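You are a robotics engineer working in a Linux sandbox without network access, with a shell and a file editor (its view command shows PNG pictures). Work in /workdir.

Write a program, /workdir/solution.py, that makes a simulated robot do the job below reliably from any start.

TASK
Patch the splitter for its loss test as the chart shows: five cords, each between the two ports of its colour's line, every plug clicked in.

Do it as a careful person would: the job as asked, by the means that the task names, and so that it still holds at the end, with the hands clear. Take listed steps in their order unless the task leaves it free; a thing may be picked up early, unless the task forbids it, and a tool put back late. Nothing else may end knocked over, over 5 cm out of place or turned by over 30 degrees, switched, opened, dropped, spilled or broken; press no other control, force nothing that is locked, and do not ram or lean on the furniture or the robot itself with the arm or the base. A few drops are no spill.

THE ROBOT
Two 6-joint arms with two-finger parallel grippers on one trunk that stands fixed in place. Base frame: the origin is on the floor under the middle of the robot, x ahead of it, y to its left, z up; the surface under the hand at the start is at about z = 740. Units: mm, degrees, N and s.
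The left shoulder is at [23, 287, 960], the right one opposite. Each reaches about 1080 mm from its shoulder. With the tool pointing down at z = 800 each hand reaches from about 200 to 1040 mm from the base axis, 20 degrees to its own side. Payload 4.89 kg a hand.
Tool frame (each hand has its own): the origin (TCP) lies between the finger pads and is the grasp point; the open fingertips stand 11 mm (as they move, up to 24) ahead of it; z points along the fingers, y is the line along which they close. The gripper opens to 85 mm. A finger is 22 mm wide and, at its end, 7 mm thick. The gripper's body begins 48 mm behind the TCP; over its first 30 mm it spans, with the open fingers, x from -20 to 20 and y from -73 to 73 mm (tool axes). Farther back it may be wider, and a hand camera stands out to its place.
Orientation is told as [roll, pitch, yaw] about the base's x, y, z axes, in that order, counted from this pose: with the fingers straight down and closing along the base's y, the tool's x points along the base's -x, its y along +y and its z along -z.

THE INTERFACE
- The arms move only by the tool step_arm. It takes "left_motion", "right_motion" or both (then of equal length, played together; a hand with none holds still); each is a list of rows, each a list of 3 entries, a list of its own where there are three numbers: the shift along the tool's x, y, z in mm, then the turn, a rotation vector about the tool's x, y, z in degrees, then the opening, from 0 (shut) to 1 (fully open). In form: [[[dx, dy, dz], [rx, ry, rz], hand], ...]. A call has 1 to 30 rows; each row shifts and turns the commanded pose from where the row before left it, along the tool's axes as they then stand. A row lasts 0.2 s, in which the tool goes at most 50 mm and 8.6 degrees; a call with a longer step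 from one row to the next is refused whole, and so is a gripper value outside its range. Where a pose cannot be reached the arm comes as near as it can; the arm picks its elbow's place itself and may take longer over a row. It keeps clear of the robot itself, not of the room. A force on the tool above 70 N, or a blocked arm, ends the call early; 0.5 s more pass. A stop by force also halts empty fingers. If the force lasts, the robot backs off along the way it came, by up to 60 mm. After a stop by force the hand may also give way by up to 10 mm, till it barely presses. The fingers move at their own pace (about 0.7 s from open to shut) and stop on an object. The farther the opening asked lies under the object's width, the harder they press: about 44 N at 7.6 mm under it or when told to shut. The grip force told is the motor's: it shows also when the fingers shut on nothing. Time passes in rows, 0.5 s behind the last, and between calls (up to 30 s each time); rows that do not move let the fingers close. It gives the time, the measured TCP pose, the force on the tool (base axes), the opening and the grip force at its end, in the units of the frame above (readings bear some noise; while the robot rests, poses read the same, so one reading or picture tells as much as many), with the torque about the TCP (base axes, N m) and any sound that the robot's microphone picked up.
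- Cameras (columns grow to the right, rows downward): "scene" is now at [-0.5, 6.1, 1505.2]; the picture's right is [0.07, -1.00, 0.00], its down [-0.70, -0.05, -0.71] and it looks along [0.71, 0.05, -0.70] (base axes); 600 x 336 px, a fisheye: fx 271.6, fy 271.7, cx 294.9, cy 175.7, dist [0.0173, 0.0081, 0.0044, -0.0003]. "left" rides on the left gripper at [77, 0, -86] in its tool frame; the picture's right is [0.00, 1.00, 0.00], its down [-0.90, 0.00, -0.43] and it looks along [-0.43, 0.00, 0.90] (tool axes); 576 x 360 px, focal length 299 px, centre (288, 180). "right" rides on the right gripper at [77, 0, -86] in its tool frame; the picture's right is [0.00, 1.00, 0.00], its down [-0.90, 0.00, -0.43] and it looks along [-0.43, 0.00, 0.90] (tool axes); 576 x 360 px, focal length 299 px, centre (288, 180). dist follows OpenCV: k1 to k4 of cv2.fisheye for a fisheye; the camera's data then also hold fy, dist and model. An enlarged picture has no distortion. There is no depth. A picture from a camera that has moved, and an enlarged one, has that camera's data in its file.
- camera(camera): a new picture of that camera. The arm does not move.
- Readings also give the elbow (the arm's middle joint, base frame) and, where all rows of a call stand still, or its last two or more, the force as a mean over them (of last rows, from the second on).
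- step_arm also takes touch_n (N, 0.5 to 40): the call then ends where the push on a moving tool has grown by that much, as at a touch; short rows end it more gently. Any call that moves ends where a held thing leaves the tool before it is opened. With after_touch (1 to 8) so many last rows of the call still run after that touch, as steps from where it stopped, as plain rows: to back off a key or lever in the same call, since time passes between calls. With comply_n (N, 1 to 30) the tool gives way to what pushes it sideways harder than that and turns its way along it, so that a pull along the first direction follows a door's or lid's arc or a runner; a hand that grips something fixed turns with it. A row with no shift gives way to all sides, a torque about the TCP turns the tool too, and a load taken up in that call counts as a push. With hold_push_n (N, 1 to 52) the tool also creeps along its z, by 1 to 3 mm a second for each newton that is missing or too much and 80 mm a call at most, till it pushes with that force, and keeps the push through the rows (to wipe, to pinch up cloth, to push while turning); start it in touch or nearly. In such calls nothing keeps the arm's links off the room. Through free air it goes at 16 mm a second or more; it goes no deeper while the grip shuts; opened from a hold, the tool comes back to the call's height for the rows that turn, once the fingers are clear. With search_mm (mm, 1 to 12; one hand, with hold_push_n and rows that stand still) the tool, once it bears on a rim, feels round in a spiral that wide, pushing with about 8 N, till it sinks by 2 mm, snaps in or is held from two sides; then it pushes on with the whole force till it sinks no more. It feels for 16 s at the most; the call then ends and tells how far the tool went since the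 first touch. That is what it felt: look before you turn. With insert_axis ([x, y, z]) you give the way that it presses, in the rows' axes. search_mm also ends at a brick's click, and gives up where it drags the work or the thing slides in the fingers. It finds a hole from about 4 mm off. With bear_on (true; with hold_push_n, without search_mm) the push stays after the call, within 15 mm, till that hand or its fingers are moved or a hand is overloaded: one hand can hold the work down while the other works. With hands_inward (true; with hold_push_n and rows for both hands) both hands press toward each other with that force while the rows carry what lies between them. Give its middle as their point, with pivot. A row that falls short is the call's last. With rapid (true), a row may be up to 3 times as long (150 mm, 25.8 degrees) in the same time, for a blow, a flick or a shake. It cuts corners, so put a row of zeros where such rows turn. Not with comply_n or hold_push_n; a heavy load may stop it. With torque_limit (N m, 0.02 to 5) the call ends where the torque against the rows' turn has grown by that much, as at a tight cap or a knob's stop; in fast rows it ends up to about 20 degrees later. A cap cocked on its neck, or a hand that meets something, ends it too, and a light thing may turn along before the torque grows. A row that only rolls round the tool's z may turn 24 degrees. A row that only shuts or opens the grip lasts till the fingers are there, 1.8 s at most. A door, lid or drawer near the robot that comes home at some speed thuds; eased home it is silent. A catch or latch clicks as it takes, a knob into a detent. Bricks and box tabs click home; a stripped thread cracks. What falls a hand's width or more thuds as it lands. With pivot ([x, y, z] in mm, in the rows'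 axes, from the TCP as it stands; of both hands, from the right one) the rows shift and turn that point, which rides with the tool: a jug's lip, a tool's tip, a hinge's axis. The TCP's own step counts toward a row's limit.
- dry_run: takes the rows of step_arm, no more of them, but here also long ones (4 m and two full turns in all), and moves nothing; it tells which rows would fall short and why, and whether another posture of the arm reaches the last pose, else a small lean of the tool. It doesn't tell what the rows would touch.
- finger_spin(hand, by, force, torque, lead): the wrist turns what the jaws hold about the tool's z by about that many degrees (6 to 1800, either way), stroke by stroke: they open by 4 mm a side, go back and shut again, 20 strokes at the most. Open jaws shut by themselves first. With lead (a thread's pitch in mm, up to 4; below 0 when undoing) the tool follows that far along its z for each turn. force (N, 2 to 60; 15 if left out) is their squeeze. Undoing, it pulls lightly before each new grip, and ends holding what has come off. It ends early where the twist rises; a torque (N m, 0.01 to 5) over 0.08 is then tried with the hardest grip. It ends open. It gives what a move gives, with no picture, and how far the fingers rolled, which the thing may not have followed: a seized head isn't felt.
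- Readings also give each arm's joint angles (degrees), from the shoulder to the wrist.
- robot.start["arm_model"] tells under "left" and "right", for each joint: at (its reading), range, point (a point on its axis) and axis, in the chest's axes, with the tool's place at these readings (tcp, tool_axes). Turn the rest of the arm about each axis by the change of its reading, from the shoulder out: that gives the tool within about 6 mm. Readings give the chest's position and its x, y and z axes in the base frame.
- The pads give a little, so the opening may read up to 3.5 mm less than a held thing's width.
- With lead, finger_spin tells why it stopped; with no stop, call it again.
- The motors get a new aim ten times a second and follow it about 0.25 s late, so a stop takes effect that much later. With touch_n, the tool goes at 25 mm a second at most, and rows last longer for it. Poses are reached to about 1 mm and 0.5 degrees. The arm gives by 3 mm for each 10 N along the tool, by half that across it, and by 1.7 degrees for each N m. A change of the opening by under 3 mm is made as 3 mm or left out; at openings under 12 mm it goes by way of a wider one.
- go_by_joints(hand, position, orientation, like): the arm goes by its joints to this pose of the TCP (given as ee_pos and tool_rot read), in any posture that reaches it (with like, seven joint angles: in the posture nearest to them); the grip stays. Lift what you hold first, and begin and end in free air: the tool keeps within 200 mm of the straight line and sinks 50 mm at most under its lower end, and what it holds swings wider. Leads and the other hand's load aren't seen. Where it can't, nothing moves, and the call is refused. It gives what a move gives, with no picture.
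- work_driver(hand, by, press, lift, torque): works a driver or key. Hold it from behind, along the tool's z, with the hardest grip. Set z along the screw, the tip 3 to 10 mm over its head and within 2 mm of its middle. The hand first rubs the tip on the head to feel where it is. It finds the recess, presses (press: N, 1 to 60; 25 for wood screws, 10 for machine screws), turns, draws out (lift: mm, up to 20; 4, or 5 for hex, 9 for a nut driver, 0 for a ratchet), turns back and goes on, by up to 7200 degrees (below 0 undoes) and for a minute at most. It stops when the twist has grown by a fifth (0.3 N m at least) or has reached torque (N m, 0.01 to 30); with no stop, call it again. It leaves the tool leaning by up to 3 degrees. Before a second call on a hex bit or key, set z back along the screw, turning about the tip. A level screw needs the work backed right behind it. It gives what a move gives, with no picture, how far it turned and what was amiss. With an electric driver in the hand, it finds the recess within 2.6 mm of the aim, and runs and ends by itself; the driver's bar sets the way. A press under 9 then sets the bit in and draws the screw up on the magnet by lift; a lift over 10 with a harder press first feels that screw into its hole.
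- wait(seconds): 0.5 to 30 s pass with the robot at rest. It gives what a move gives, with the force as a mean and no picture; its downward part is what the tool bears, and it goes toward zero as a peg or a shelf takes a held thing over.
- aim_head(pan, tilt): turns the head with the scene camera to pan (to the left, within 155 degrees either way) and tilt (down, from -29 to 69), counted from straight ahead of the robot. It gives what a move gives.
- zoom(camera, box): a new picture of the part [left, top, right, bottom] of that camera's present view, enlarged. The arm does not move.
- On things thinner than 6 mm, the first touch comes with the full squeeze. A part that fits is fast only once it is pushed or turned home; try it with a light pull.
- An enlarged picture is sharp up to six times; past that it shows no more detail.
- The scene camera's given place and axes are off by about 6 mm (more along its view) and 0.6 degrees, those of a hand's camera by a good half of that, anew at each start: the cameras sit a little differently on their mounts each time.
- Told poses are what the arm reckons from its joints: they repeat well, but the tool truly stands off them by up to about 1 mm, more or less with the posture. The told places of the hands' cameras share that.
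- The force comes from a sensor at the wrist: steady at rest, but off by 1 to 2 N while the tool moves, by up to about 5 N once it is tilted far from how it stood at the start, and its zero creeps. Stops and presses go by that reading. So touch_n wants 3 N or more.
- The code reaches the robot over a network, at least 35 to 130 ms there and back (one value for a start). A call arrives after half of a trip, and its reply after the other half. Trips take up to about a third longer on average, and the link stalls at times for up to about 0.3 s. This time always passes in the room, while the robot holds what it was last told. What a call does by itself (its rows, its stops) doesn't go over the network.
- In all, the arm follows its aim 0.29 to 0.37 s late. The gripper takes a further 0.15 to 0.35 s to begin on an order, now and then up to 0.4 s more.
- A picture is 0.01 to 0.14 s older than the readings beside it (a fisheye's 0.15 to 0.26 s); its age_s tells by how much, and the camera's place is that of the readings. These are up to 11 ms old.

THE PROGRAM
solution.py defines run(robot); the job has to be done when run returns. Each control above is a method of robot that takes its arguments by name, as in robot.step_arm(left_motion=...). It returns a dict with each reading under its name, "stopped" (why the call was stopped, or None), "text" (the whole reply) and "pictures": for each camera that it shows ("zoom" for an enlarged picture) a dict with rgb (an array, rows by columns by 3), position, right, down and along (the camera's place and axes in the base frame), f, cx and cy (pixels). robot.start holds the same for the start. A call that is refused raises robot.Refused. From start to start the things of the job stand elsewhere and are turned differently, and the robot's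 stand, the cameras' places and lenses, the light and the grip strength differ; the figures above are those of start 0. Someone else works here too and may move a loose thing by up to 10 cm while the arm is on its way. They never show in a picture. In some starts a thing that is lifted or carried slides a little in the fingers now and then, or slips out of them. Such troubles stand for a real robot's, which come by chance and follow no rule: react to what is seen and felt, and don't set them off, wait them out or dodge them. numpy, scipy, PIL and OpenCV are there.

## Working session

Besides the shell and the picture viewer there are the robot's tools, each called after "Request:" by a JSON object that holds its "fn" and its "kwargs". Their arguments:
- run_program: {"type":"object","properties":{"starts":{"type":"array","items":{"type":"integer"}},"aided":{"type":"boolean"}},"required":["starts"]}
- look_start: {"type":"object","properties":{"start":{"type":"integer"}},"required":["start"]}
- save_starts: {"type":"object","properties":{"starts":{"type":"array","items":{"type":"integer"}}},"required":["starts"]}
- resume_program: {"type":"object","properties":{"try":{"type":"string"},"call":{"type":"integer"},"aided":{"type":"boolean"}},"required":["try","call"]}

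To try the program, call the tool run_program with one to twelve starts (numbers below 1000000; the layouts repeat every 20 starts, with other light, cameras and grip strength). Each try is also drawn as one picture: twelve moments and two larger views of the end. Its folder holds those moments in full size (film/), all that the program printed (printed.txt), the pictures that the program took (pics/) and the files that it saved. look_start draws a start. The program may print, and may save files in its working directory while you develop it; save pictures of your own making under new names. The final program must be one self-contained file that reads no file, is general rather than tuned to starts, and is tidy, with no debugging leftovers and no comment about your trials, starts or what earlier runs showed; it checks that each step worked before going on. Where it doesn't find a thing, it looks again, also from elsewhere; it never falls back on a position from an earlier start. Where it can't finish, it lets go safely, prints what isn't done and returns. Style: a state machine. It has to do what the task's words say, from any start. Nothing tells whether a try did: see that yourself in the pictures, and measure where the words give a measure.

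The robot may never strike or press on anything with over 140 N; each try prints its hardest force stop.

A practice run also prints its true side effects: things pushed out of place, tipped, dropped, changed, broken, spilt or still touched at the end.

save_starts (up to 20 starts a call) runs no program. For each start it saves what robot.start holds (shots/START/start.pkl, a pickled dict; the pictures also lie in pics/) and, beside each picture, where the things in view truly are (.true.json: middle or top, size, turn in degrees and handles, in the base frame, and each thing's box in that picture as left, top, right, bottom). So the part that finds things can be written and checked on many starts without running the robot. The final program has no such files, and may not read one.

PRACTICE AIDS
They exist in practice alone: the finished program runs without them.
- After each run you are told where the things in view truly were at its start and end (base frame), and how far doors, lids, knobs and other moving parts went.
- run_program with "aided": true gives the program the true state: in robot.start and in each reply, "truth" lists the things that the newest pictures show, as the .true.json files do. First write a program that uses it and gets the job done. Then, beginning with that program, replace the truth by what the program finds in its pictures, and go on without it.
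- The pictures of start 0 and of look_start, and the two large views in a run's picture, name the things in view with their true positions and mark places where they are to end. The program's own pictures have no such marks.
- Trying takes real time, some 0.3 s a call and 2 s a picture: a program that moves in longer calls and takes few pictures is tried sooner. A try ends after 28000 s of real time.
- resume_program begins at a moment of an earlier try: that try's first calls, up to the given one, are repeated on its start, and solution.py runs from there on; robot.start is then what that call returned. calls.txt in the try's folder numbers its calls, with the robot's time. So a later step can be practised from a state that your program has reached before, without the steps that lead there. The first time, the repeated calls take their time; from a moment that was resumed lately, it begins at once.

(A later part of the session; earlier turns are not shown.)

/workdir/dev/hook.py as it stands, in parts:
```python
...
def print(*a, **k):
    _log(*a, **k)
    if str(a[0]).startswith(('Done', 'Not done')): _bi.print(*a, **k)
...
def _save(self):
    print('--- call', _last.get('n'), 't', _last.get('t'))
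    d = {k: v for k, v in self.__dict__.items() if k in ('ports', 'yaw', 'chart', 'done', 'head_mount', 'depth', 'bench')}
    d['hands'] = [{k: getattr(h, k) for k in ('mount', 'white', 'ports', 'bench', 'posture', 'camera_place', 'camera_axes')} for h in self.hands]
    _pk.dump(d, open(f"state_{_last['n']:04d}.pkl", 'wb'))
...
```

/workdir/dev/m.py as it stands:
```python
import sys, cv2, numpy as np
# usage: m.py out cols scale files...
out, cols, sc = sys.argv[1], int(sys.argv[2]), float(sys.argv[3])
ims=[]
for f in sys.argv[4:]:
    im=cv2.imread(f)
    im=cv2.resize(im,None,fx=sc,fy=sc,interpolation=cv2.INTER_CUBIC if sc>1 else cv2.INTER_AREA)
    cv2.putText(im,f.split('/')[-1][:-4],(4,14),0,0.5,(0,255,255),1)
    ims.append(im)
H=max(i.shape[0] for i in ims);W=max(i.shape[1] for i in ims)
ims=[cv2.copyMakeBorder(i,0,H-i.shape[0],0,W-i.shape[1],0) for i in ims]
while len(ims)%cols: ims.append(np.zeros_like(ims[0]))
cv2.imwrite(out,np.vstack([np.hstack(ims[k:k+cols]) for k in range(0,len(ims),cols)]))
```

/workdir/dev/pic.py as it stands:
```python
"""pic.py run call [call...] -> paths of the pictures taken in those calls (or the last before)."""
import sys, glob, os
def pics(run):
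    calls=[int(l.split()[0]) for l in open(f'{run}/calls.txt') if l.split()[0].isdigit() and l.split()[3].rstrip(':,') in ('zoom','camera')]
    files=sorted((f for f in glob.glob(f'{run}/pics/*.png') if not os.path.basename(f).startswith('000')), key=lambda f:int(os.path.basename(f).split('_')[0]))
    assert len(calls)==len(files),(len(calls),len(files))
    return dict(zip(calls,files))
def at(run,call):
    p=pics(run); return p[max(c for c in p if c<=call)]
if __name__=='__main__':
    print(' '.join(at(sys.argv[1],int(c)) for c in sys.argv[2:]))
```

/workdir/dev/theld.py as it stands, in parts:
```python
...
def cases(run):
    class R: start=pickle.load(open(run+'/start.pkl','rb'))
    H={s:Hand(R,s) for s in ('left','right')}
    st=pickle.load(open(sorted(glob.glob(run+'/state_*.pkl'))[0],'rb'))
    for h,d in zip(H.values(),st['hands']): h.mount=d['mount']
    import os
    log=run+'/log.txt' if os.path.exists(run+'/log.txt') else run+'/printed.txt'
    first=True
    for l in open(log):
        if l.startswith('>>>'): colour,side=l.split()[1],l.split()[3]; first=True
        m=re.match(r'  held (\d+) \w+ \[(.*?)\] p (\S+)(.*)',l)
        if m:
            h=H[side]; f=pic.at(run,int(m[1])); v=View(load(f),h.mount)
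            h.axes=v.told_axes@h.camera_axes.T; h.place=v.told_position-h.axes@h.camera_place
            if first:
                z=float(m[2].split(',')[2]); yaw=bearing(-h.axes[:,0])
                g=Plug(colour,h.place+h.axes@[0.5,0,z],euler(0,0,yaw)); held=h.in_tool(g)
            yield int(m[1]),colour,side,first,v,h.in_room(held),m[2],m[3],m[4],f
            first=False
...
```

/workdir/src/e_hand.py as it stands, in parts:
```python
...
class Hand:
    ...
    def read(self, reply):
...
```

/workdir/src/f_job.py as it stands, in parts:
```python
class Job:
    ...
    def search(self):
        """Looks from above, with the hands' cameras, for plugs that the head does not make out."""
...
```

Request:
{"fn": "run_program", "kwargs": {"starts": [43,45,46,47,48,49,50,51], "aided": true}}

```text
start 43: the program ran to its end; ended at 620 s after 411 calls; force stops 0; side effects: none; picture: runs/016_start43/film.png
truly, at the start (base frame, mm): yellow test cord middle [678.0, 105.0, 742.0]; yellow cord plug middle [790.0, 145.0, 744.0], turned -83.0 degrees; yellow cord plug middle [796.0, 94.0, 744.0], turned -83.0 degrees; blue test cord middle [624.0, -90.0, 742.0]; blue cord plug middle [742.0, -106.0, 744.0], turned -110.0 degrees; blue cord plug middle [724.0, -155.0, 744.0], turned -110.0 degrees; orange test cord middle [572.0, 56.0, 743.0]; orange cord plug middle [681.0, 99.0, 744.0], turned -78.0 degrees; orange cord plug middle [687.0, 48.0, 744.0], turned -79.0 degrees; green test cord middle [633.0, -180.0, 742.0]; green cord plug middle [742.0, -221.0, 744.0], turned -123.0 degrees; green cord plug middle [713.0, -264.0, 744.0], turned -123.0 degrees; brown test cord middle [639.0, 6.0, 742.0]; brown cord plug middle [755.0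, 3.0, 744.0], turned -104.0 degrees; brown cord plug middle [742.0, -47.0, 744.0], turned -104.0 degrees; teal sample bobbin middle [680.0, -575.0, 758.0], turned 180.0 degrees
truly, at the end (base frame, mm): yellow test cord middle [722.0, 134.0, 765.0]; yellow cord plug middle [832.0, 200.0, 788.0], turned -90.0 degrees; yellow cord plug middle [832.0, 72.0, 788.0], turned -90.0 degrees; blue test cord middle [737.0, -91.0, 759.0]; blue cord plug middle [832.0, -182.0, 788.0], turned -90.0 degrees; orange test cord middle [734.0, -113.0, 766.0]; orange cord plug middle [832.0, -8.0, 788.0], turned -90.0 degrees; orange cord plug middle [832.0, -214.0, 788.0], turned -90.0 degrees; green test cord middle [734.0, -146.0, 765.0]; green cord plug middle [832.0, -246.0, 788.0], turned -90.0 degrees; brown test cord middle [760.0, -134.0, 776.0]; brown cord plug middle [832.0, -72.0, 788.0], turned -90.0 degrees; brown cord plug middle [831.0, -277.0, 788.0], turned -93.0 degrees; teal sample bobbin middle [680.0, -575.0, 758.0], turned 180.0 degrees; folded blue t-shirt middle [606.0, 709.0, 788.0], turned -90.0 degrees; folded blue t-shirt middle [612.0, 710.0, 769.0], turned -89.0 degrees
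Done: all five cords are patched.

start 45: the program ran to its end; ended at 823 s after 555 calls; force stops 0; side effects: none; picture: runs/016_start45/film.png
truly, at the start (base frame, mm): yellow test cord middle [461.0, 124.0, 742.0]; yellow cord plug middle [577.0, 95.0, 744.0], turned -117.0 degrees; yellow cord plug middle [554.0, 48.0, 744.0], turned -117.0 degrees; blue test cord middle [478.0, -78.0, 742.0]; blue cord plug middle [596.0, -91.0, 744.0], turned -109.0 degrees; blue cord plug middle [579.0, -141.0, 744.0], turned -109.0 degrees; orange test cord middle [529.0, 286.0, 742.0]; orange cord plug middle [642.0, 259.0, 744.0], turned -116.0 degrees; orange cord plug middle [619.0, 212.0, 744.0], turned -116.0 degrees; green test cord middle [525.0, -237.0, 742.0]; green cord plug middle [633.0, -194.0, 744.0], turned -81.0 degrees; green cord plug middle [641.0, -245.0, 744.0], turned -81.0 degrees; brown test cord middle [545.0, 0.0, 742.0]; brown cord plug middle [653.0, 49.0, 744.0], turned -82.0 degrees; brown cord plug middle [660.0, -2.0, 744.0], turned -82.0 degrees
truly, at the end (base frame, mm): yellow test cord middle [572.0, 136.0, 764.0]; yellow cord plug middle [682.0, 200.0, 787.0], turned -90.0 degrees; yellow cord plug middle [682.0, 72.0, 788.0], turned -90.0 degrees; blue test cord middle [592.0, -104.0, 764.0]; blue cord plug middle [682.0, 24.0, 788.0], turned -90.0 degrees; blue cord plug middle [682.0, -182.0, 788.0], turned -90.0 degrees; orange test cord middle [585.0, -104.0, 764.0]; orange cord plug middle [682.0, -8.0, 788.0], turned -90.0 degrees; orange cord plug middle [682.0, -214.0, 788.0], turned -91.0 degrees; green test cord middle [589.0, -146.0, 759.0]; green cord plug middle [681.0, -41.0, 787.0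], turned -88.0 degrees; green cord plug middle [682.0, -246.0, 788.0], turned -90.0 degrees; brown test cord middle [592.0, -157.0, 760.0]; brown cord plug middle [682.0, -72.0, 787.0], turned -90.0 degrees; brown cord plug middle [681.0, -278.0, 788.0], turned -91.0 degrees; teal sample bobbin middle [530.0, -575.0, 758.0], turned 180.0 degrees
Done: all five cords are patched.

start 46: the program ran to its end; ended at 909 s after 630 calls; force stops 0; side effects: none; picture: runs/016_start46/film.png
truly, at the start (base frame, mm): yellow test cord middle [598.0, -1.0, 742.0]; yellow cord plug middle [717.0, 10.0, 744.0], turned -97.0 degrees; yellow cord plug middle [710.0, -41.0, 744.0], turned -97.0 degrees; blue test cord middle [548.0, -164.0, 743.0]; blue cord plug middle [666.0, -180.0, 744.0], turned -111.0 degrees; blue cord plug middle [648.0, -229.0, 744.0], turned -110.0 degrees; orange test cord middle [510.0, 88.0, 742.0]; orange cord plug middle [622.0, 119.0, 744.0], turned -87.0 degrees; orange cord plug middle [625.0, 67.0, 744.0], turned -87.0 degrees; green test cord middle [496.0, -294.0, 742.0]; green cord plug middle [608.0, -263.0, 744.0], turned -87.0 degrees; green cord plug middle [611.0, -315.0, 744.0], turned -87.0 degrees; brown test cord middle [515.0, -146.0, 743.0]; brown cord plug middle [615.0, -87.0, 744.0], turned -73.0 degrees; brown cord plug middle [631.0, -135.0, 744.0], turned -74.0 degrees; teal sample bobbin middle [580.0, -675.0, 758.0], turned -180.0 degrees
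truly, at the end (base frame, mm): yellow test cord middle [625.0, 30.0, 759.0]; yellow cord plug middle [732.0, 100.0, 788.0], turned -90.0 degrees; yellow cord plug middle [732.0, -28.0, 788.0], turned -90.0 degrees; blue test cord middle [635.0, -192.0, 760.0]; blue cord plug middle [732.0, -76.0, 788.0], turned -90.0 degrees; blue cord plug middle [732.0, -282.0, 788.0], turned -90.0 degrees; orange test cord middle [643.0, -197.0, 762.0]; orange cord plug middle [731.0, -107.0, 787.0], turned -92.0 degrees; orange cord plug middle [732.0, -314.0, 788.0], turned -90.0 degrees; green test cord middle [647.0, -218.0, 760.0]; green cord plug middle [732.0, -140.0, 787.0], turned -90.0 degrees; green cord plug middle [732.0, -346.0, 788.0], turned -90.0 degrees; brown test cord middle [648.0, -248.0, 764.0]; brown cord plug middle [731.0, -171.0, 788.0], turned -92.0 degrees; brown cord plug middle [732.0, -378.0, 788.0], turned -91.0 degrees; folded blue t-shirt middle [506.0, 609.0, 788.0], turned -90.0 degrees
Done: all five cords are patched.

start 47: the program ran to its end; ended at 648 s after 438 calls; force stops 2, the hardest at 80 N; side effects: none; picture: runs/016_start47/film.png
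truly, at the start (base frame, mm): yellow test cord middle [506.0, 40.0, 743.0]; yellow cord plug middle [609.0, 90.0, 744.0], turned -79.0 degrees; yellow cord plug middle [629.0, 40.0, 744.0], turned -80.0 degrees; blue test cord middle [504.0, -214.0, 743.0]; blue cord plug middle [602.0, -145.0, 744.0], turned -67.0 degrees; blue cord plug middle [620.0, -191.0, 745.0], turned -69.0 degrees; orange test cord middle [500.0, 145.0, 742.0]; orange cord plug middle [591.0, 217.0, 744.0], turned -64.0 degrees; orange cord plug middle [613.0, 170.0, 744.0], turned -64.0 degrees; green test cord middle [514.0, -227.0, 743.0]; green cord plug middle [632.0, -240.0, 744.0], turned -111.0 degrees; green cord plug middle [610.0, -291.0, 744.0], turned -105.0 degrees; brown test cord middle [483.0, -13.0, 743.0]; brown cord plug middle [598.0, -31.0, 744.0], turned -111.0 degrees; brown cord plug middle [579.0, -79.0, 744.0], turned -112.0 degrees; red sample bobbin middle [700.0, -625.0, 758.0], turned 180.0 degrees
truly, at the end (base frame, mm): yellow test cord middle [577.0, 70.0, 762.0]; yellow cord plug middle [682.0, 150.0, 788.0], turned -90.0 degrees; yellow cord plug middle [682.0, 22.0, 788.0], turned -90.0 degrees; blue test cord middle [589.0, -182.0, 744.0]; blue cord plug middle [627.0, -73.0, 744.0], turned -20.0 degrees; blue cord plug middle [636.0, -77.0, 744.0], turned -30.0 degrees; orange test cord middle [579.0, -191.0, 761.0]; orange cord plug middle [678.0, -60.0, 789.0], turned -86.0 degrees; orange cord plug middle [648.0, -271.0, 745.0], turned -86.0 degrees; green test cord middle [592.0, -207.0, 755.0]; green cord plug middle [681.0, -91.0, 787.0], turned -87.0 degrees; green cord plug middle [682.0, -296.0, 788.0], turned -90.0 degrees; brown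 test cord middle [593.0, -248.0, 761.0]; brown cord plug middle [608.0, -72.0, 745.0], turned 86.0 degrees; brown cord plug middle [682.0, -328.0, 788.0], turned -90.0 degrees; folded blue t-shirt middle [456.0, 659.0, 788.0], turned -90.0 degrees
Not done: blue plug into 1, brown plug into 4, blue plug into A

start 48: the program ran to its end; ended at 1032 s after 659 calls; force stops 0; side effects: none; picture: runs/016_start48/film.png
truly, at the start (base frame, mm): yellow test cord middle [483.0, 101.0, 743.0]; yellow cord plug middle [595.0, 156.0, 744.0], turned -74.0 degrees; yellow cord plug middle [594.0, 105.0, 744.0], turned -75.0 degrees; blue test cord middle [492.0, -58.0, 743.0]; blue cord plug middle [604.0, -18.0, 744.0], turned -84.0 degrees; blue cord plug middle [610.0, -69.0, 744.0], turned -85.0 degrees; orange test cord middle [544.0, 328.0, 742.0]; orange cord plug middle [660.0, 336.0, 744.0], turned -99.0 degrees; orange cord plug middle [652.0, 285.0, 744.0], turned -99.0 degrees; green test cord middle [517.0, -117.0, 743.0]; green cord plug middle [626.0, -153.0, 744.0], turned -120.0 degrees; green cord plug middle [602.0, -198.0, 744.0], turned -123.0 degrees; brown test cord middle [536.0, 44.0, 743.0]; brown cord plug middle [649.0, 68.0, 744.0], turned -90.0 degrees; brown cord plug middle [650.0, 16.0, 744.0], turned -90.0 degrees; red sample bobbin middle [700.0, -525.0, 758.0], turned 180.0 degrees
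truly, at the end (base frame, mm): yellow test cord middle [594.0, 96.0, 753.0]; yellow cord plug middle [682.0, 250.0, 788.0], turned -90.0 degrees; yellow cord plug middle [635.0, -47.0, 745.0], turned -90.0 degrees; blue test cord middle [600.0, -21.0, 761.0]; blue cord plug middle [682.0, 74.0, 788.0], turned -90.0 degrees; blue cord plug middle [682.0, -132.0, 788.0], turned -91.0 degrees; orange test cord middle [605.0, -36.0, 762.0]; orange cord plug middle [682.0, 42.0, 788.0], turned -90.0 degrees; orange cord plug middle [682.0, -164.0, 788.0], turned -92.0 degrees; green test cord middle [614.0, -62.0, 765.0]; green cord plug middle [682.0, 10.0, 788.0], turned -90.0 degrees; green cord plug middle [681.0, -195.0, 788.0], turned -93.0 degrees; brown test cord middle [590.0, -116.0, 763.0]; brown cord plug middle [681.0, -23.0, 787.0], turned -88.0 degrees; brown cord plug middle [682.0, -228.0, 788.0], turned -90.0 degrees; teal sample bobbin middle [530.0, -525.0, 758.0], turned 180.0 degrees
Not done: yellow plug into IN

start 49: the program ran to its end; ended at 628 s after 416 calls; force stops 0; side effects: none; picture: runs/016_start49/film.png
truly, at the start (base frame, mm): yellow test cord middle [609.0, 8.0, 742.0]; yellow cord plug middle [726.0, 29.0, 744.0], turned -93.0 degrees; yellow cord plug middle [724.0, -23.0, 744.0], turned -93.0 degrees; blue test cord middle [532.0, -101.0, 742.0]; blue cord plug middle [651.0, -114.0, 744.0], turned -109.0 degrees; blue cord plug middle [634.0, -163.0, 744.0], turned -109.0 degrees; orange test cord middle [587.0, 81.0, 742.0]; orange cord plug middle [691.0, 132.0, 744.0], turned -77.0 degrees; orange cord plug middle [703.0, 81.0, 744.0], turned -77.0 degrees; green test cord middle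 [620.0, -287.0, 742.0]; green cord plug middle [715.0, -220.0, 744.0], turned -67.0 degrees; green cord plug middle [735.0, -268.0, 744.0], turned -67.0 degrees; brown test cord middle [641.0, -174.0, 742.0]; brown cord plug middle [749.0, -131.0, 744.0], turned -81.0 degrees; brown cord plug middle [757.0, -182.0, 744.0], turned -81.0 degrees
truly, at the end (base frame, mm): yellow test cord middle [672.0, 31.0, 763.0]; yellow cord plug middle [782.0, 100.0, 788.0], turned -90.0 degrees; yellow cord plug middle [782.0, -28.0, 788.0], turned -90.0 degrees; blue test cord middle [680.0, -179.0, 766.0]; blue cord plug middle [782.0, -76.0, 788.0], turned -90.0 degrees; blue cord plug middle [782.0, -282.0, 788.0], turned -90.0 degrees; orange test cord middle [683.0, -208.0, 768.0]; orange cord plug middle [782.0, -108.0, 788.0], turned -90.0 degrees; orange cord plug middle [782.0, -314.0, 788.0], turned -90.0 degrees; green test cord middle [685.0, -248.0, 761.0]; green cord plug middle [781.0, -140.0, 787.0], turned -90.0 degrees; green cord plug middle [782.0, -346.0, 788.0], turned -90.0 degrees; brown test cord middle [685.0, -266.0, 764.0]; brown cord plug middle [782.0, -172.0, 788.0], turned -90.0 degrees; brown cord plug middle [782.0, -378.0, 788.0], turned -90.0 degrees; folded blue t-shirt middle [556.0, 609.0, 788.0], turned -90.0 degrees
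Done: all five cords are patched.

start 50: the program ran to its end; ended at 631 s after 404 calls; force stops 0; side effects: none; picture: runs/016_start50/film.png
truly, at the start (base frame, mm): yellow test cord middle [509.0, 89.0, 742.0]; yellow cord plug middle [627.0, 109.0, 744.0], turned -89.0 degrees; yellow cord plug middle [623.0, 62.0, 744.0], turned -97.0 degrees; blue test cord middle [524.0, -56.0, 742.0]; blue cord plug middle [642.0, -73.0, 744.0], turned -111.0 degrees; blue cord plug middle [623.0, -121.0, 744.0], turned -111.0 degrees; orange test cord middle [562.0, 167.0, 742.0]; orange cord plug middle [657.0, 238.0, 744.0], turned -64.0 degrees; orange cord plug middle [673.0, 188.0, 744.0], turned -65.0 degrees; green test cord middle [588.0, -211.0, 742.0]; green cord plug middle [704.0, -205.0, 744.0], turned -100.0 degrees; green cord plug middle [695.0, -256.0, 744.0], turned -100.0 degrees; brown test cord middle [583.0, 25.0, 742.0]; brown cord plug middle [699.0, 23.0, 744.0], turned -105.0 degrees; brown cord plug middle [686.0, -28.0, 744.0], turned -105.0 degrees; teal sample bobbin middle [580.0, -575.0, 758.0], turned -180.0 degrees
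truly, at the end (base frame, mm): yellow test cord middle [622.0, 138.0, 763.0]; yellow cord plug middle [732.0, 200.0, 788.0], turned -90.0 degrees; yellow cord plug middle [731.0, 72.0, 787.0], turned -90.0 degrees; blue test cord middle [631.0, -78.0, 762.0]; blue cord plug middle [732.0, 24.0, 788.0], turned -90.0 degrees; blue cord plug middle [732.0, -182.0, 787.0], turned -90.0 degrees; orange test cord middle [634.0, -106.0, 766.0]; orange cord plug middle [732.0, -8.0, 788.0], turned -90.0 degrees; orange cord plug middle [732.0, -214.0, 788.0], turned -91.0 degrees; green test cord middle [634.0, -143.0, 764.0]; green cord plug middle [732.0, -40.0, 788.0], turned -90.0 degrees; green cord plug middle [732.0, -246.0, 788.0], turned -90.0 degrees; brown test cord middle [634.0, -174.0, 765.0]; brown cord plug middle [732.0, -72.0, 788.0], turned -90.0 degrees; brown cord plug middle [732.0, -278.0, 788.0], turned -90.0 degrees; teal sample bobbin middle [580.0, -575.0, 758.0], turned -180.0 degrees
Done: all five cords are patched.

start 51: the program ran to its end; ended at 795 s after 546 calls; force stops 0; side effects: none; picture: runs/016_start51/film.png
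truly, at the start (base frame, mm): yellow test cord middle [452.0, 4.0, 742.0]; yellow cord plug middle [571.0, 0.0, 744.0], turned -104.0 degrees; yellow cord plug middle [558.0, -50.0, 744.0], turned -104.0 degrees; blue test cord middle [483.0, -202.0, 742.0]; blue cord plug middle [602.0, -191.0, 744.0], turned -97.0 degrees; blue cord plug middle [595.0, -243.0, 744.0], turned -97.0 degrees; orange test cord middle [535.0, 105.0, 742.0]; orange cord plug middle [635.0, 163.0, 744.0], turned -73.0 degrees; orange cord plug middle [651.0, 114.0, 744.0], turned -73.0 degrees; green test cord middle [526.0, -304.0, 742.0]; green cord plug middle [642.0, -299.0, 744.0], turned -101.0 degrees; green cord plug middle [632.0, -351.0, 744.0], turned -101.0 degrees; brown test cord middle [498.0, -102.0, 742.0]; brown cord plug middle [612.0, -82.0, 744.0], turned -93.0 degrees; brown cord plug middle [610.0, -134.0, 744.0], turned -93.0 degrees
truly, at the end (base frame, mm): yellow test cord middle [572.0, 38.0, 765.0]; yellow cord plug middle [682.0, 100.0, 788.0], turned -90.0 degrees; yellow cord plug middle [682.0, -28.0, 788.0], turned -90.0 degrees; blue test cord middle [584.0, -183.0, 760.0]; blue cord plug middle [682.0, -76.0, 788.0], turned -90.0 degrees; blue cord plug middle [682.0, -282.0, 788.0], turned -90.0 degrees; orange test cord middle [586.0, -220.0, 763.0]; orange cord plug middle [682.0, -108.0, 788.0], turned -90.0 degrees; orange cord plug middle [682.0, -314.0, 788.0], turned -90.0 degrees; green test cord middle [616.0, -238.0, 765.0]; green cord plug middle [681.0, -141.0, 787.0], turned -87.0 degrees; brown test cord middle [624.0, -222.0, 769.0]; brown cord plug middle [681.0, -172.0, 788.0], turned -91.0 degrees; brown cord plug middle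 [682.0, -377.0, 788.0], turned -92.0 degrees; folded blue t-shirt middle [456.0, 609.0, 788.0], turned -90.0 degrees; folded blue t-shirt middle [462.0, 610.0, 769.0], turned -89.0 degrees
Done: all five cords are patched.
```

```bash
cd /workdir; cat > dev/brief.py <<'EOF'
"""brief.py run... : the log with plain, successful picks folded into one line."""
import sys,re
for run in sys.argv[1:]:
    print('=====',run)
    text=open(run+'/log.txt').read()
    for block in text.split('--- call ')[1:]:
        L=block.strip().split('\n')
        plain=len(L)==8 and L[-1].startswith('The ') and 'True' in L[-2] and '!' not in block
        if plain:
            m=L[1].split(); y=re.search(r'\] y (\S+)',L[2])[1]; way=L[2].split('way')[1]
            peak=max(int(x) for x in re.findall(r'/(-?\d+)',L[6].split('*')[0]))
            print(L[0].split()[0],m[1],m[2],m[3][0],'a',m[6],'r',m[8],'y',y,'' if way==' 0.5 0.5' else 'way'+way,'pk',peak,'ok')
        else:
            print(L[0]); 
            for l in L[1:]:
                l=re.sub(r'the force on the tool changed.*','touch',l)
                print('   ',l[:210])
EOF
python3 dev/brief.py runs/016_start47 runs/016_start48
```

```text
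===== runs/016_start47
48 green C r a 83 r 443 y -15  pk 11 ok
80 brown D r a 114 r 231 y -22  pk 20 ok
116 yellow LASER l a 109 r 94 y 65  pk 19 ok
150 yellow IN l a 71 r 123 y 81  pk 10 ok
182 t 255.0
    >>> brown 4 left at a 21 r 144 minscore 0.82
      fit [656.5, 3.0, 743.4] y 35 dip 6 s 0.39 T [643.0, 8.0, 778.0] y40 t98 [770.0, 786.0] way 0.5 0.5
    Setback: the two views of the brown plug disagree
190 green 3 r a 58 r 392 y -25  pk 11 ok
219 t 312.8
    >>> blue A right at a 26 r 262 minscore 0.83
      fit [671.2, -109.7, 743.7] y 7 dip 0 s 0.97 T [669.0, -111.0, 745.0] y8 t88 [740.0, 750.0] way -30.0 -30.0
      grasp 231 tips 3.8 op 0.0 None
    Setback: the fingers shut on nothing at the blue plug
232 orange B r a 78 r -21 y 26  pk 12 ok
263 t 394.7
    >>> blue A right at a 22 r 258 minscore 0.8
      fit [673.8, -104.5, 743.7] y 9 dip 0 s 0.97 T [671.0, -106.0, 745.0] y9 t88 [740.0, 749.0] way 0.5 0.5
      cord 274 -42.0 [630.6, -112.7, 743.7] 13
      grasp 279 tips 6.2 op 15.2 None
    Setback: the fingers came down on something beside the blue plug
280 t 415.6
    >>> blue 1 right at a 24 r 234 minscore 0.78
      fit [671.8, -82.3, 743.7] y 30 dip 0 s 0.92 T [669.0, -84.0, 744.0] y30 t91 [739.0, 749.0] way -42.0 -42.0
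      cord 291 -48.0 [629.1, -108.1, 743.7] 39
      grasp 297 tips 3.0 op 1.6 move_aside
       ! 298 stopped in row 3 (right hand): touch
    Setback: the right hand did not get to [ 565. -193.  772.]: stopped in row 3 (right hand): touch
      laid 302 [623.0, -119.0, 773.0]
302 t 446.0
    >>> blue A right at a 93 r 281 minscore 0.75
      fit [598.1, -133.3, 743.7] y -140 dip 0 s 0.74 T [663.0, -95.0, 744.0] y26 t90 [740.0, 748.0] way 0.5 0.5
      grasp 317 tips 1.0 op 2.3 move_aside
       ! 318 stopped in row 10 (right hand): touch
    Setback: the right hand did not get to [ 609. -173.  772.]: stopped in row 10 (right hand): touch
      laid 322 [607.0, -146.0, 771.0]
322 orange 2 l a 167 r 95 y 93 way 12.5 0.5 pk 16 ok
353 t 529.0
    >>> brown 4 left at a 21 r 144 minscore 0.77
      fit [656.1, 3.0, 743.3] y 37 dip 9 s 0.41 T [644.0, 8.0, 777.0] y43 t99 [769.0, 786.0] way 12.5 0.5
    Setback: the two views of the brown plug disagree
361 t 539.1
    >>> blue A right at a 89 r 293 minscore 0.79
      fit [604.8, -146.0, 743.8] y -108 dip -4 s 0.56 T [636.0, -79.0, 744.0] y61 t90 [740.0, 748.0] way 12.5 0.5
      cord 372 12.5 [601.6, -155.9, 744.5] -108
    Setback: the fingers have no room round the blue plug or its cord
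373 t 553.3
    >>> blue 1 right at a 75 r 257 minscore 0.78
      fit [626.3, -89.3, 743.7] y 67 dip 0 s 0.91 T [636.0, -79.0, 744.0] y61 t90 [740.0, 748.0] way 12.5 0.5
      cord 384 -114.0 [572.4, -190.5, 743.7] 52
      grasp 389 tips 5.0 op 0.0 None
    Setback: the fingers shut on nothing at the blue plug
390 t 577.1
    >>> brown 4 left at a 20 r 143 minscore 0.82
      fit [655.3, 1.5, 743.5] y 34 dip 7 s 0.42 T [643.0, 9.0, 777.0] y40 t100 [768.0, 786.0] way -114.0 -114.0
    Setback: the two views of the brown plug disagree
398 t 588.3
    >>> blue A right at a 89 r 292 minscore 0.84
      fit [604.5, -143.2, 744.1] y -110 dip -5 s 0.51 T [636.0, -78.0, 744.0] y61 t90 [740.0, 748.0] way -114.0 -114.0
      cord 409 -114.0 [643.4, -34.4, 733.2] -110
    Setback: the fingers have no room round the blue plug or its cord
410 t 603.7
    >>> blue 1 right at a 76 r 257 minscore 0.83
      fit [624.1, -93.2, 743.7] y 67 dip -4 s 0.88 T [636.0, -78.0, 744.0] y61 t90 [740.0, 748.0] way -114.0 -114.0
      cord 421 -108.0 [573.0, -189.5, 744.4] 51
      grasp 429 tips 4.1 op 1.2 move_aside
       ! 430 stopped in row 10 (right hand): touch
    Setback: the right hand did not get to [ 439. -338.  772.]: stopped in row 10 (right hand): touch
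      laid 434 [570.0, -276.0, 770.0]
434 t 639.9
       ! 436 stopped in row 6 (right hand): the force on the tool passed its limit at 80 N (the readings are from after the stop); the commanded pose is now the me
       ! 437 stopped (right hand): the force on the tool passed its limit at 77 N (the readings are from after the stop); the commanded pose is now the measured on
       ! 438 heard: pop
    Not done: blue plug into 1, brown plug into 4, blue plug into A
===== runs/016_start48
48 green C r a 93 r 449 y -33  pk 18 ok
80 brown D r a 44 r 233 y -1  pk 16 ok
113 t 170.5
    >>> brown 4 left at a 44 r 182 minscore 0.97
      fit [653.1, 68.3, 743.1] y 34 dip -6 s 0.95 T [649.0, 67.0, 744.0] y34 t92 [739.0, 749.0] way -15.0 -15.0
      grasp 125 tips 1.2 op 7.2 move_aside
      laid 131 [545.0, -216.0, 766.0]
131 blue 1 r a 93 r 269 y 17  pk 11 ok
160 t 261.1
    >>> green 3 right at a 32 r 411 minscore 0.95
      fit [660.0, -158.5, 742.9] y -23 dip -4 s 0.95 T [659.0, -159.0, 744.0] y-23 t90 [740.0, 748.0] way -15.0 -15.0
      grasp 175 tips 0.8 op 6.8 move_aside
      laid 181 [593.0, -263.0, 768.0]
181 t 298.9
    SEARCH [('orange', [657.0, 288.0], -10, 1.0), ('orange', [666.0, 339.0], -10, 1.0), ('blue', [645.0, -82.0], 50, 0.99), ('yellow', [587.0, 135.0], 60, 0.98), ('yellow', [554.0, -177.0], -15, 0.96), ('green', [6
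    >>> green 3 right at a 84 r 516 minscore 0.66
      fit [612.7, -266.1, 744.9] y -6 dip 4 s 0.84 T [612.0, -267.0, 746.0] y-7 t87 [739.0, 753.0] way 0.5 0.5
      held 207 True [0.2, 0.7, 20.4] p -2.9 T [1.2, 0.5, 20.3] t87
      grasp 207 tips 1.0 op 9.2 carry
      held 210 True [-0.1, 0.8, 21.8] p -2.0 T [1.5, -0.4, 20.6] t87
      press 223 True 2.1/-0 2.2/6 2.5/8 3.6/12 4.1/16 5.0/20 8.8/17* 9.6/18 9.7/25 9.8/5 off [0.3, -0.9] F [-4.0, 3.0, -2.0]
    The green plug is in 3.
225 blue A r a 35 r 329 y -4  pk 16 ok
255 t 417.1
    >>> orange B left at a 41 r -36 minscore 0.82
      fit [655.2, 284.8, 744.0] y -9 dip 0 s 0.93 T [652.0, 285.0, 744.0] y-9 t90 [740.0, 748.0] way 0.5 0.5
      held 269 True [0.4, 1.2, 22.3] p -2.7 T [3.3, -0.1, 22.4] t90
      grasp 269 tips 1.0 op 9.2 move_aside
      laid 274 [610.0, 228.0, 768.0]
274 orange B r a 84 r 20 y -19  pk 9 ok
309 t 508.9
    >>> orange 2 left at a 119 r 107 minscore 0.86
      fit [578.4, 142.6, 744.0] y 77 dip 0 s 0.79 T [576.0, 141.0, 745.0] y76 t88 [740.0, 749.0] way 0.5 0.5
      cord 320 -42.0 [568.2, 99.8, 744.0] 77
      grasp 328 tips 1.0 op 2.0 move_aside
      laid 333 [571.0, 79.0, 766.0]
333 t 541.2
    SEARCH [('yellow', [611.0, 92.0], 25, 1.0), ('orange', [606.0, 105.0], 50, 0.98), ('brown', [581.0, -210.0], -20, 0.97), ('yellow', [561.0, -124.0], 35, 0.44)]
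    >>> orange 2 left at a 91 r 147 minscore 0.8
      fit [605.1, 104.7, 744.0] y 48 dip 0 s 0.87 T [602.0, 103.0, 745.0] y48 t88 [740.0, 750.0] way -42.0 -42.0
      cord 354 -42.0 [575.6, 72.0, 744.0] 48
      grasp 360 tips 1.2 op 2.0 move_aside
      laid 365 [570.0, -101.0, 768.0]
365 orange 2 r a 80 r 275 y 42 way 3.5 0.5 pk 11 ok
398 t 640.4
    >>> yellow LASER left at a 102 r 313 minscore 0.92
      fit [594.7, -63.0, 744.0] y 19 dip 0 s 0.93 T [591.0, -64.0, 744.0] y19 t90 [740.0, 748.0] way 0.5 0.5
      held 414 True [-0.0, 0.6, 21.6] p 0.9 T [3.8, 1.4, 21.7] t90
      grasp 414 tips 1.0 op 9.6 carry
       ! 415 stopped in row 13 (left hand): touch
    Setback: the left hand did not get to [629. 251. 826.]: stopped in row 13 (left hand): touch
      laid 420 [567.0, 21.0, 771.0]
420 t 682.3
    >>> yellow LASER left at a 120 r 225 minscore 0.88
      fit [577.1, 25.4, 748.2] y 13 dip 4 s 0.87 T [574.0, 24.0, 746.0] y14 t85 [739.0, 753.0] way -15.0 -15.0
      grasp 435 tips 0.9 op 6.8 move_aside
      laid 440 [534.0, 57.0, 767.0]
440 yellow LASER l a 154 r 181 y 53  pk 19 ok
474 brown 4 r a 89 r 420 y -50  pk 14 ok
508 t 819.5
    SEARCH []
    >>> yellow IN right at a 49 r 306 minscore 0.57
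      fit [639.2, -51.5, 744.6] y -7 dip 7 s 0.76 T [638.0, -52.0, 748.0] y-7 t82 [739.0, 756.0] way -15.0 -15.0
      grasp 529 tips 9.2 op 15.2 None
    Setback: the fingers came down on something beside the yellow plug
530 t 852.2
    SEARCH [('yellow', [649.0, -53.0], -5, 0.58)]
    >>> yellow IN right at a 49 r 306 minscore 0.76
      fit [642.1, -52.7, 743.7] y -4 dip 0 s 0.82 T [641.0, -54.0, 745.0] y-3 t90 [740.0, 750.0] way -15.0 -15.0
      cord 551 -15.0 [625.1, -51.4, 743.7] -4
    Setback: the fingers have no room round the yellow plug or its cord
552 t 879.8
    SEARCH [('yellow', [648.0, -53.0], -5, 0.57)]
    >>> yellow IN right at a 48 r 305 minscore 0.7
      fit [642.1, -52.9, 743.7] y -4 dip 0 s 0.83 T [641.0, -54.0, 745.0] y-3 t90 [740.0, 750.0] way -15.0 -15.0
      grasp 575 tips 9.7 op 15.2 None
    Setback: the fingers came down on something beside the yellow plug
576 t 912.4
    SEARCH [('yellow', [649.0, -53.0], -5, 0.66)]
    >>> yellow IN right at a 49 r 304 minscore 0.72
      fit [642.5, -52.6, 743.7] y -4 dip 0 s 0.84 T [642.0, -54.0, 745.0] y-2 t90 [740.0, 750.0] way -15.0 -15.0
      cord 597 -36.0 [604.7, -52.4, 744.3] -3
      grasp 600 tips 4.6 op 15.2 None
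    Setback: the fingers came down on something beside the yellow plug
601 t 947.6
    SEARCH [('yellow', [649.0, -52.0], -5, 0.62)]
    >>> yellow IN right at a 51 r 302 minscore 0.75
      fit [640.5, -53.0, 745.7] y -1 dip -5 s 0.78 T [642.0, -53.0, 745.0] y-1 t90 [740.0, 749.0] way -15.0 -15.0
      grasp 624 tips 10.4 op 15.2 None
    Setback: the fingers came down on something beside the yellow plug
625 t 983.2
    SEARCH [('yellow', [649.0, -53.0], 0, 0.45)]
    >>> yellow IN right at a 48 r 304 minscore 0.45
      fit [643.2, -51.9, 743.7] y 0 dip 0 s 0.72 T [642.0, -53.0, 744.0] y1 t90 [740.0, 749.0] way -15.0 -15.0
      cord 646 -36.0 [605.2, -52.0, 743.7] -3
      grasp 651 tips 5.3 op 2.8 move_aside
       ! 652 stopped in row 3 (right hand): touch
    Setback: the right hand did not get to [454.  51. 772.]: stopped in row 3 (right hand): touch
       ! 654 stopped in row 1 (right hand): the held thing left the tool; the commanded pose is now the measured one
      laid 656 [597.0, -46.0, 773.0]
656 t 1024.5
    Not done: yellow plug into IN
```

```bash
cd /workdir && python3 dev/brief.py runs/016_start4{3,5,6,9} runs/016_start5{0,1} | grep -v "  held\| out " | cut -c1-170
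```

```text
===== runs/016_start43
48 blue A r a 123 r 355 y -21  pk 22 ok
83 brown D r a 103 r 248 y -14  pk 12 ok
116 yellow LASER l a 53 r 54 y 7  pk 17 ok
147 brown 4 r a 94 r 203 y 61  pk 12 ok
180 yellow IN l a 47 r 106 y 10  pk 16 ok
213 blue 1 r a 88 r 299 y 14 way 18.5 0.5 pk 16 ok
244 t 360.8
    >>> green 3 right at a 104 r 423 minscore 0.95
      fit [742.0, -221.3, 743.2] y -34 dip -3 s 0.92 T [742.0, -221.0, 744.0] y-33 t90 [740.0, 748.0] way 0.5 0.5
      grasp 260 tips 0.9 op 9.2 carry
       ! 261 stopped in row 15 (right hand): touch
    Setback: the right hand did not get to [776. -41. 825.]: stopped in row 15 (right hand): touch
      laid 266 [766.0, -91.0, 765.0]
266 green C r a 132 r 466 y -44  pk 12 ok
294 green 3 r a 73 r 296 y 17  pk 13 ok
327 orange B r a 157 r 152 y 15  pk 16 ok
362 orange 2 l a 157 r 89 y 75  pk 12 ok
397 t 598.5
===== runs/016_start45
50 green C r a 53 r 446 y 9  pk 14 ok
85 brown D r a 31 r 202 y 8  pk 10 ok
116 brown 4 l a 62 r 182 y 55  pk 21 ok
153 t 219.6
    >>> blue 1 right at a 99 r 293 minscore 0.87
      fit [596.3, -91.4, 743.3] y -19 dip 0 s 0.95 T [596.0, -91.0, 744.0] y-19 t90 [740.0, 748.0] way 30.5 0.5
      grasp 165 tips 7.0 op 15.7 None
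    Setback: the fingers came down on something beside the blue plug
166 green 3 r a 60 r 394 y 6  pk 8 ok
201 blue A r a 116 r 342 y -19  pk 20 ok
237 t 342.4
    >>> blue 1 right at a 117 r 287 minscore 0.86
      fit [595.8, -90.8, 745.4] y -19 dip -1 s 0.92 T [596.0, -91.0, 744.0] y-19 t90 [740.0, 748.0] way 21.5 0.5
      grasp 250 tips 7.9 op 0.0 None
    Setback: the fingers shut on nothing at the blue plug
251 orange B r a 74 r -14 y -26  pk 15 ok
286 yellow LASER l a 116 r 106 y -25  pk 10 ok
317 t 472.4
    >>> orange 2 left at a 120 r 88 minscore 0.77
      fit [576.0, 113.0, 743.1] y 99 dip 0 s 0.96 T [575.0, 110.0, 744.0] y98 t90 [740.0, 748.0] way 0.5 0.5
      grasp 330 tips 1.2 op 9.6 carry
      press 343 False -2.1/0 -2.0/6 -1.9/13 -1.9/19 -1.8/3 off [0.7, -0.5] F [-3.0, -1.0, -1.0]
      press 357 True 0.5/-1 0.5/6 1.5/8 2.2/11 3.7/14 6.4/13* 7.4/13 7.6/20 7.5/4 off [0.0, 2.1] F [-4.0, -1.0, -3.0]
    The orange plug is in 2.
359 yellow IN l a 139 r 153 y -49  pk 8 ok
388 t 578.0
    >>> blue 1 right at a 121 r 295 minscore 0.72
      fit [591.7, -94.4, 743.3] y -4 dip 0 s 0.87 T [591.0, -95.0, 744.0] y-4 t90 [740.0, 748.0] way 21.5 0.5
      grasp 401 tips 5.1 op 15.4 None
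    Setback: the fingers came down on something beside the blue plug
402 t 597.6
    SEARCH [('blue', [594.0, -97.0], -5, 0.64)]
    >>> blue 1 right at a 102 r 298 minscore 0.75
      fit [592.6, -96.8, 743.3] y -1 dip 0 s 0.9 T [592.0, -97.0, 744.0] y-1 t90 [740.0, 748.0] way 0.5 0.5
      grasp 422 tips 4.5 op 15.7 None
    Setback: the fingers came down on something beside the blue plug
423 t 627.6
    SEARCH [('blue', [707.0, -195.0], 170, 0.52)]
    >>> blue 1 right at a 23 r 415 minscore 0.59
      fit [675.3, -214.2, 743.2] y -5 dip 0 s 0.59 T [682.0, -182.0, 788.0] y0 t91 [783.0, 792.0] way 0.5 0.5
    Setback: the blue plug is not where it was seen
439 t 651.3
    SEARCH [('blue', [683.0, -193.0], 0, 0.55)]
    >>> blue 1 right at a 103 r 299 minscore 0.55
      fit [593.5, -98.8, 743.3] y 2 dip 0 s 0.9 T [593.0, -99.0, 744.0] y1 t91 [740.0, 749.0] way -15.0 -15.0
      grasp 463 tips 6.1 op 2.9 move_aside
       ! 464 stopped in row 3 (right hand): touch
    Setback: the right hand did not get to [ 594. -134.  772.]: stopped in row 3 (right hand): touch
      laid 468 [583.0, -112.0, 771.0]
468 t 693.1
    >>> blue 1 right at a 92 r 314 minscore 0.99
      fit [602.3, -111.9, 742.1] y 7 dip -5 s 0.93 T [602.0, -113.0, 744.0] y7 t91 [740.0, 749.0] way -15.0 -15.0
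      grasp 481 tips 5.5 op 2.9 move_aside
       ! 482 stopped in row 3 (right hand): touch
    Setback: the right hand did not get to [ 594. -147.  772.]: stopped in row 3 (right hand): touch
      laid 486 [587.0, -121.0, 772.0]
486 t 716.6
    >>> blue 1 right at a 82 r 321 minscore 0.99
      fit [610.4, -118.2, 741.2] y 7 dip -4 s 0.94 T [609.0, -120.0, 744.0] y8 t91 [740.0, 748.0] way 0.5 0.5
      grasp 502 tips 4.0 op 9.6 move_aside
      laid 508 [535.0, -1.0, 769.0]
508 blue 1 l a 146 r 192 y 31  pk 10 ok
541 t 801.4
===== runs/016_start46
48 green C r a 135 r 418 y 3  pk 14 ok
79 brown D r a 113 r 236 y 16  pk 12 ok
112 green 3 r a 131 r 360 y 40  pk 24 ok
146 t 212.9
    SEARCH [('brown', [612.0, -107.0], 75, 1.0), ('blue', [651.0, -232.0], 20, 1.0), ('orange', [627.0, 68.0], 5, 0.97), ('orange', [624.0, 121.0], 5, 0.97), ('yellow', [
    >>> blue A right at a 97 r 330 minscore 0.99
      fit [652.7, -230.3, 743.4] y 21 dip 0 s 0.98 T [651.0, -230.0, 744.0] y21 t90 [740.0, 748.0] way 0.5 0.5
      grasp 172 tips 1.1 op 9.2 carry
      press 191 True -0.1/0 -0.1/2 0.9/6 2.0/10 2.6/13 3.4/16 4.1/21 7.7/16* 9.1/18 9.2/24 9.2/3 off [1.3, -0.4] F [-3.0, 1.0, -2.0]
    The blue plug is in A.
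193 t 277.8
    SEARCH [('brown', [613.0, -106.0], 75, 1.0), ('orange', [624.0, 121.0], 5, 0.97), ('orange', [627.0, 68.0], 5, 0.97), ('yellow', [719.0, 10.0], -5, 0.94), ('yellow', 
    >>> brown 4 right at a 135 r 206 minscore 0.99
      fit [614.0, -105.0, 743.4] y 78 dip 0 s 0.87 T [613.0, -107.0, 744.0] y78 t90 [740.0, 748.0] way 0.5 0.5
      grasp 218 tips 1.2 op 9.2 carry
      press 235 True -0.2/-0 0.2/3 1.7/7 2.2/10 3.1/12 3.8/17 4.5/20 8.4/16* 8.8/21 8.8/1 off [0.1, 0.3] F [-2.0, 2.0, -1.0]
    The brown plug is in 4.
237 orange B r a 119 r 32 y 3  pk 14 ok
269 t 402.0
    >>> yellow LASER left at a 26 r 90 minscore 0.92
      fit [718.0, 10.3, 740.1] y -7 dip -3 s 0.94 T [717.0, 10.0, 744.0] y-7 t90 [740.0, 748.0] way 0.5 0.5
      grasp 285 tips 0.9 op 9.2 carry
      press 301 False 3.1/-0 4.4/3 5.0/6 5.4/12 5.7/15 6.4/21 7.1/24 8.7/24 10.6/26 12.3/28 12.6/3 off [-0.7, -1.3] F [-4.0, -2.0, -5.0]
      laid 309 [655.0, 101.0, 770.0]
309 yellow LASER l a 91 r -2 y 2  pk 15 ok
341 t 509.7
    >>> yellow IN right at a 16 r 145 minscore 0.84
      fit [728.6, -45.0, 741.3] y -13 dip -4 s 0.93 T [726.0, -44.0, 744.0] y-12 t90 [740.0, 748.0] way -15.0 -15.0
      grasp 355 tips 1.2 op 7.2 move_aside
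      laid 360 [644.0, -76.0, 768.0]
360 yellow IN r a 85 r 181 y -19  pk 15 ok
392 t 584.1
    >>> orange 2 left at a 125 r 98 minscore 0.94
      fit [618.8, 5.7, 743.1] y 96 dip 5 s 0.91 T [619.0, 2.0, 747.0] y98 t85 [739.0, 754.0] way 0.5 0.5
      grasp 405 tips 0.8 op 9.2 carry
      press 426 False 3.0/1 3.0/6 3.0/12 3.0/18 2.9/24 3.3/29 4.1/31 4.9/33 6.2/36 7.0/38 10.8/32 11.3/36 11.0/8 off [0.5, -3.9] F [-8.0, -2.0, -4.0]
      laid 434 [658.0, -103.0, 774.0]
434 orange 2 r a 88 r 202 y 34  pk 16 ok
464 t 693.3
    >>> blue 1 right at a 86 r 283 minscore 0.94
      fit [666.6, -181.0, 743.4] y 10 dip 0 s 0.95 T [665.0, -181.0, 744.0] y10 t90 [740.0, 748.0] way 0.5 0.5
      grasp 479 tips 4.2 op 9.5 carry
       ! 480 stopped in row 9 (right hand): touch
    Setback: the right hand did not get to [677. -77. 826.]: stopped in row 9 (right hand): touch
      laid 485 [671.0, -125.0, 774.0]
485 t 724.9
    SEARCH [('blue', [672.0, -128.0], 55, 0.58)]
    >>> blue 1 right at a 74 r 229 minscore 0.58
      fit [671.6, -128.7, 743.4] y 46 dip 0 s 0.91 T [669.0, -129.0, 745.0] y46 t88 [740.0, 751.0] way -15.0 -15.0
      grasp 508 tips 4.6 op 15.1 None
    Setback: the fingers came down on something beside the blue plug
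509 t 758.7
    >>> blue 1 right at a 79 r 239 minscore 0.85
      fit [674.1, -129.4, 743.4] y 46 dip 0 s 0.93 T [672.0, -130.0, 745.0] y46 t87 [740.0, 750.0] way -15.0 -15.0
      cord 520 -15.0 [662.3, -141.6, 743.4] 46
    Setback: the fingers have no room round the blue plug or its cord
521 t 771.8
    >>> blue 1 right at a 79 r 239 minscore 0.85
      fit [673.9, -129.4, 743.4] y 46 dip 0 s 0.93 T [672.0, -130.0, 745.0] y46 t87 [740.0, 750.0] way -15.0 -15.0
      grasp 536 tips 4.9 op 7.2 move_aside
      laid 541 [645.0, -86.0, 769.0]
541 blue 1 r a 87 r 180 y 58  pk 10 ok
573 t 845.3
577 t 851.3
581 t 856.0
585 t 859.8
589 t 863.5
593 t 867.2
597 t 871.0
601 t 874.7
605 t 878.4
609 t 882.1
613 t 885.9
617 t 889.7
621 t 893.5
    Done: all five cords are patched.
===== runs/016_start49
48 brown D r a 36 r 284 y 9  pk 10 ok
83 green C r a 58 r 368 y 23  pk 9 ok
114 brown 4 r a 54 r 231 y 10  pk 22 ok
147 blue A r a 155 r 325 y -28 way 12.5 0.5 pk 20 ok
181 yellow IN r a 68 r 124 y -2  pk 18 ok
217 blue 1 r a 135 r 215 y 53  pk 13 ok
251 t 367.0
    >>> green 3 right at a 78 r 320 minscore 0.9
      fit [715.9, -218.6, 743.4] y 21 dip 0 s 0.96 T [715.0, -219.0, 744.0] y21 t90 [740.0, 748.0] way 0.5 0.5
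      grasp 267 tips 1.0 op 9.1 carry
       ! 268 stopped in row 6 (right hand): the held thing left the tool; the commanded pose is now the measured one
    Setback: the right hand did not get to [ 726. -140.  826.]: stopped in row 6 (right hand): the held thing left the tool; the commanded pose is now the measured one
269 orange B r a 88 r 18 y 13  pk 10 ok
301 yellow LASER l a 64 r 71 y 13  pk 10 ok
334 orange 2 l a 186 r 95 y 107 way 18.5 0.5 pk 24 ok
369 green 3 r a 66 r 315 y 33  pk 13 ok
401 t 606.3
===== runs/016_start50
48 green C r a 50 r 458 y -11  pk 10 ok
81 brown D r a 57 r 229 y -15  pk 12 ok
112 brown 4 l a 57 r 194 y 50  pk 13 ok
143 blue 1 r a 103 r 274 y -21  pk 16 ok
176 t 264.4
    >>> green 3 right at a 40 r 407 minscore 0.94
      fit [706.5, -204.9, 743.9] y -11 dip 0 s 0.96 T [704.0, -205.0, 744.0] y-10 t90 [740.0, 748.0] way -15.0 -15.0
      grasp 188 tips 1.2 op 7.2 move_aside
      laid 194 [621.0, -290.0, 767.0]
194 green 3 r a 87 r 511 y -25  pk 11 ok
226 blue A r a 119 r 325 y -41  pk 15 ok
262 orange B r a 69 r 10 y 25  pk 8 ok
295 yellow LASER l a 117 r 101 y 4  pk 12 ok
325 orange 2 l a 122 r 97 y 91  pk 9 ok
355 yellow IN l a 119 r 140 y -16  pk 27 ok
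390 t 612.2
===== runs/016_start51
48 green C r a 59 r 453 y -11  pk 20 ok
79 brown D r a 83 r 235 y -3  pk 10 ok
111 brown 4 r a 86 r 193 y 62  pk 9 ok
143 t 206.9
    >>> blue 1 right at a 92 r 293 minscore 0.94
      fit [603.6, -192.4, 743.7] y -7 dip 0 s 0.95 T [602.0, -191.0, 744.0] y-7 t90 [740.0, 748.0] way 27.5 0.5
      grasp 157 tips 1.1 op 9.2 carry
       ! 158 stopped in row 12 (right hand): touch
    Setback: the right hand did not get to [626. -77. 826.]: stopped in row 12 (right hand): touch
       ! 160 stopped in row 5 (right hand): touch
      laid 163 [622.0, -112.0, 783.0]
163 blue 1 r a 66 r 221 y 10 way 6.5 0.5 pk 10 ok
198 t 293.1
    >>> green 3 right at a 53 r 402 minscore 0.94
      fit [643.5, -300.5, 743.7] y -11 dip 0 s 0.93 T [642.0, -299.0, 744.0] y-11 t90 [740.0, 748.0] way -27.0 -27.0
      grasp 212 tips 1.1 op 5.6 move_aside
      laid 217 [581.0, -397.0, 766.0]
217 t 322.0
    >>> green 3 right at a 64 r 492 minscore 0.84
      fit [628.8, -388.8, 743.7] y -41 dip 0 s 0.96 T [628.0, -387.0, 744.0] y-41 t90 [740.0, 748.0] way -15.0 -15.0
      grasp 232 tips 1.6 op 7.2 move_aside
      laid 237 [584.0, -420.0, 767.0]
237 t 349.0
    >>> green 3 right at a 95 r 537 minscore 0.97
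      fit [600.2, -435.0, 743.7] y -70 dip 0 s 0.96 T [600.0, -433.0, 744.0] y-69 t90 [740.0, 748.0] way 0.5 0.5
      grasp 251 tips 1.0 op 9.2 move_aside
      laid 256 [630.0, -503.0, 767.0]
256 green 3 r a 64 r 604 y -56  pk 10 ok
286 t 430.5
    >>> blue A right at a 96 r 346 minscore 0.88
      fit [599.6, -245.1, 743.7] y -29 dip 0 s 0.96 T [598.0, -244.0, 744.0] y-29 t90 [740.0, 748.0] way 0.5 0.5
      grasp 302 tips 5.7 op 9.6 move_aside
       ! 303 stopped in row 3 (right hand): touch
    Setback: the right hand did not get to [ 561. -283.  772.]: stopped in row 3 (right hand): touch
      laid 307 [592.0, -250.0, 772.0]
307 orange B r a 42 r -14 y 18  pk 17 ok
343 orange 2 l a 142 r 69 y 72  pk 14 ok
373 t 573.6
    >>> blue A right at a 104 r 356 minscore 0.95
      fit [590.2, -255.0, 743.7] y -27 dip 0 s 0.96 T [589.0, -253.0, 744.0] y-27 t90 [740.0, 748.0] way 0.5 0.5
      grasp 386 tips 3.6 op 9.2 move_aside
      laid 391 [594.0, -323.0, 769.0]
391 blue A r a 98 r 426 y -50  pk 12 ok
420 yellow LASER l a 123 r 101 y -13  pk 11 ok
455 yellow IN r a 133 r 153 y -49  pk 21 ok
489 t 738.1
493 t 743.9
497 t 747.1
501 t 750.2
505 t 753.3
509 t 756.5
513 t 759.6
517 t 762.8
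521 t 766.0
525 t 769.2
529 t 772.5
533 t 775.7
537 t 779.0
    Done: all five cords are patched.
```

```bash
cd /workdir && python3 dev/m.py v/a.png 3 0.75 $(python3 dev/pic.py runs/016_start47 48 49 50 81 82 117 118 151 152 183 184 191 192 220 221 264 265 303| tr ' ' '\n' | uniq | head -18)
```

```text
(no output)
```

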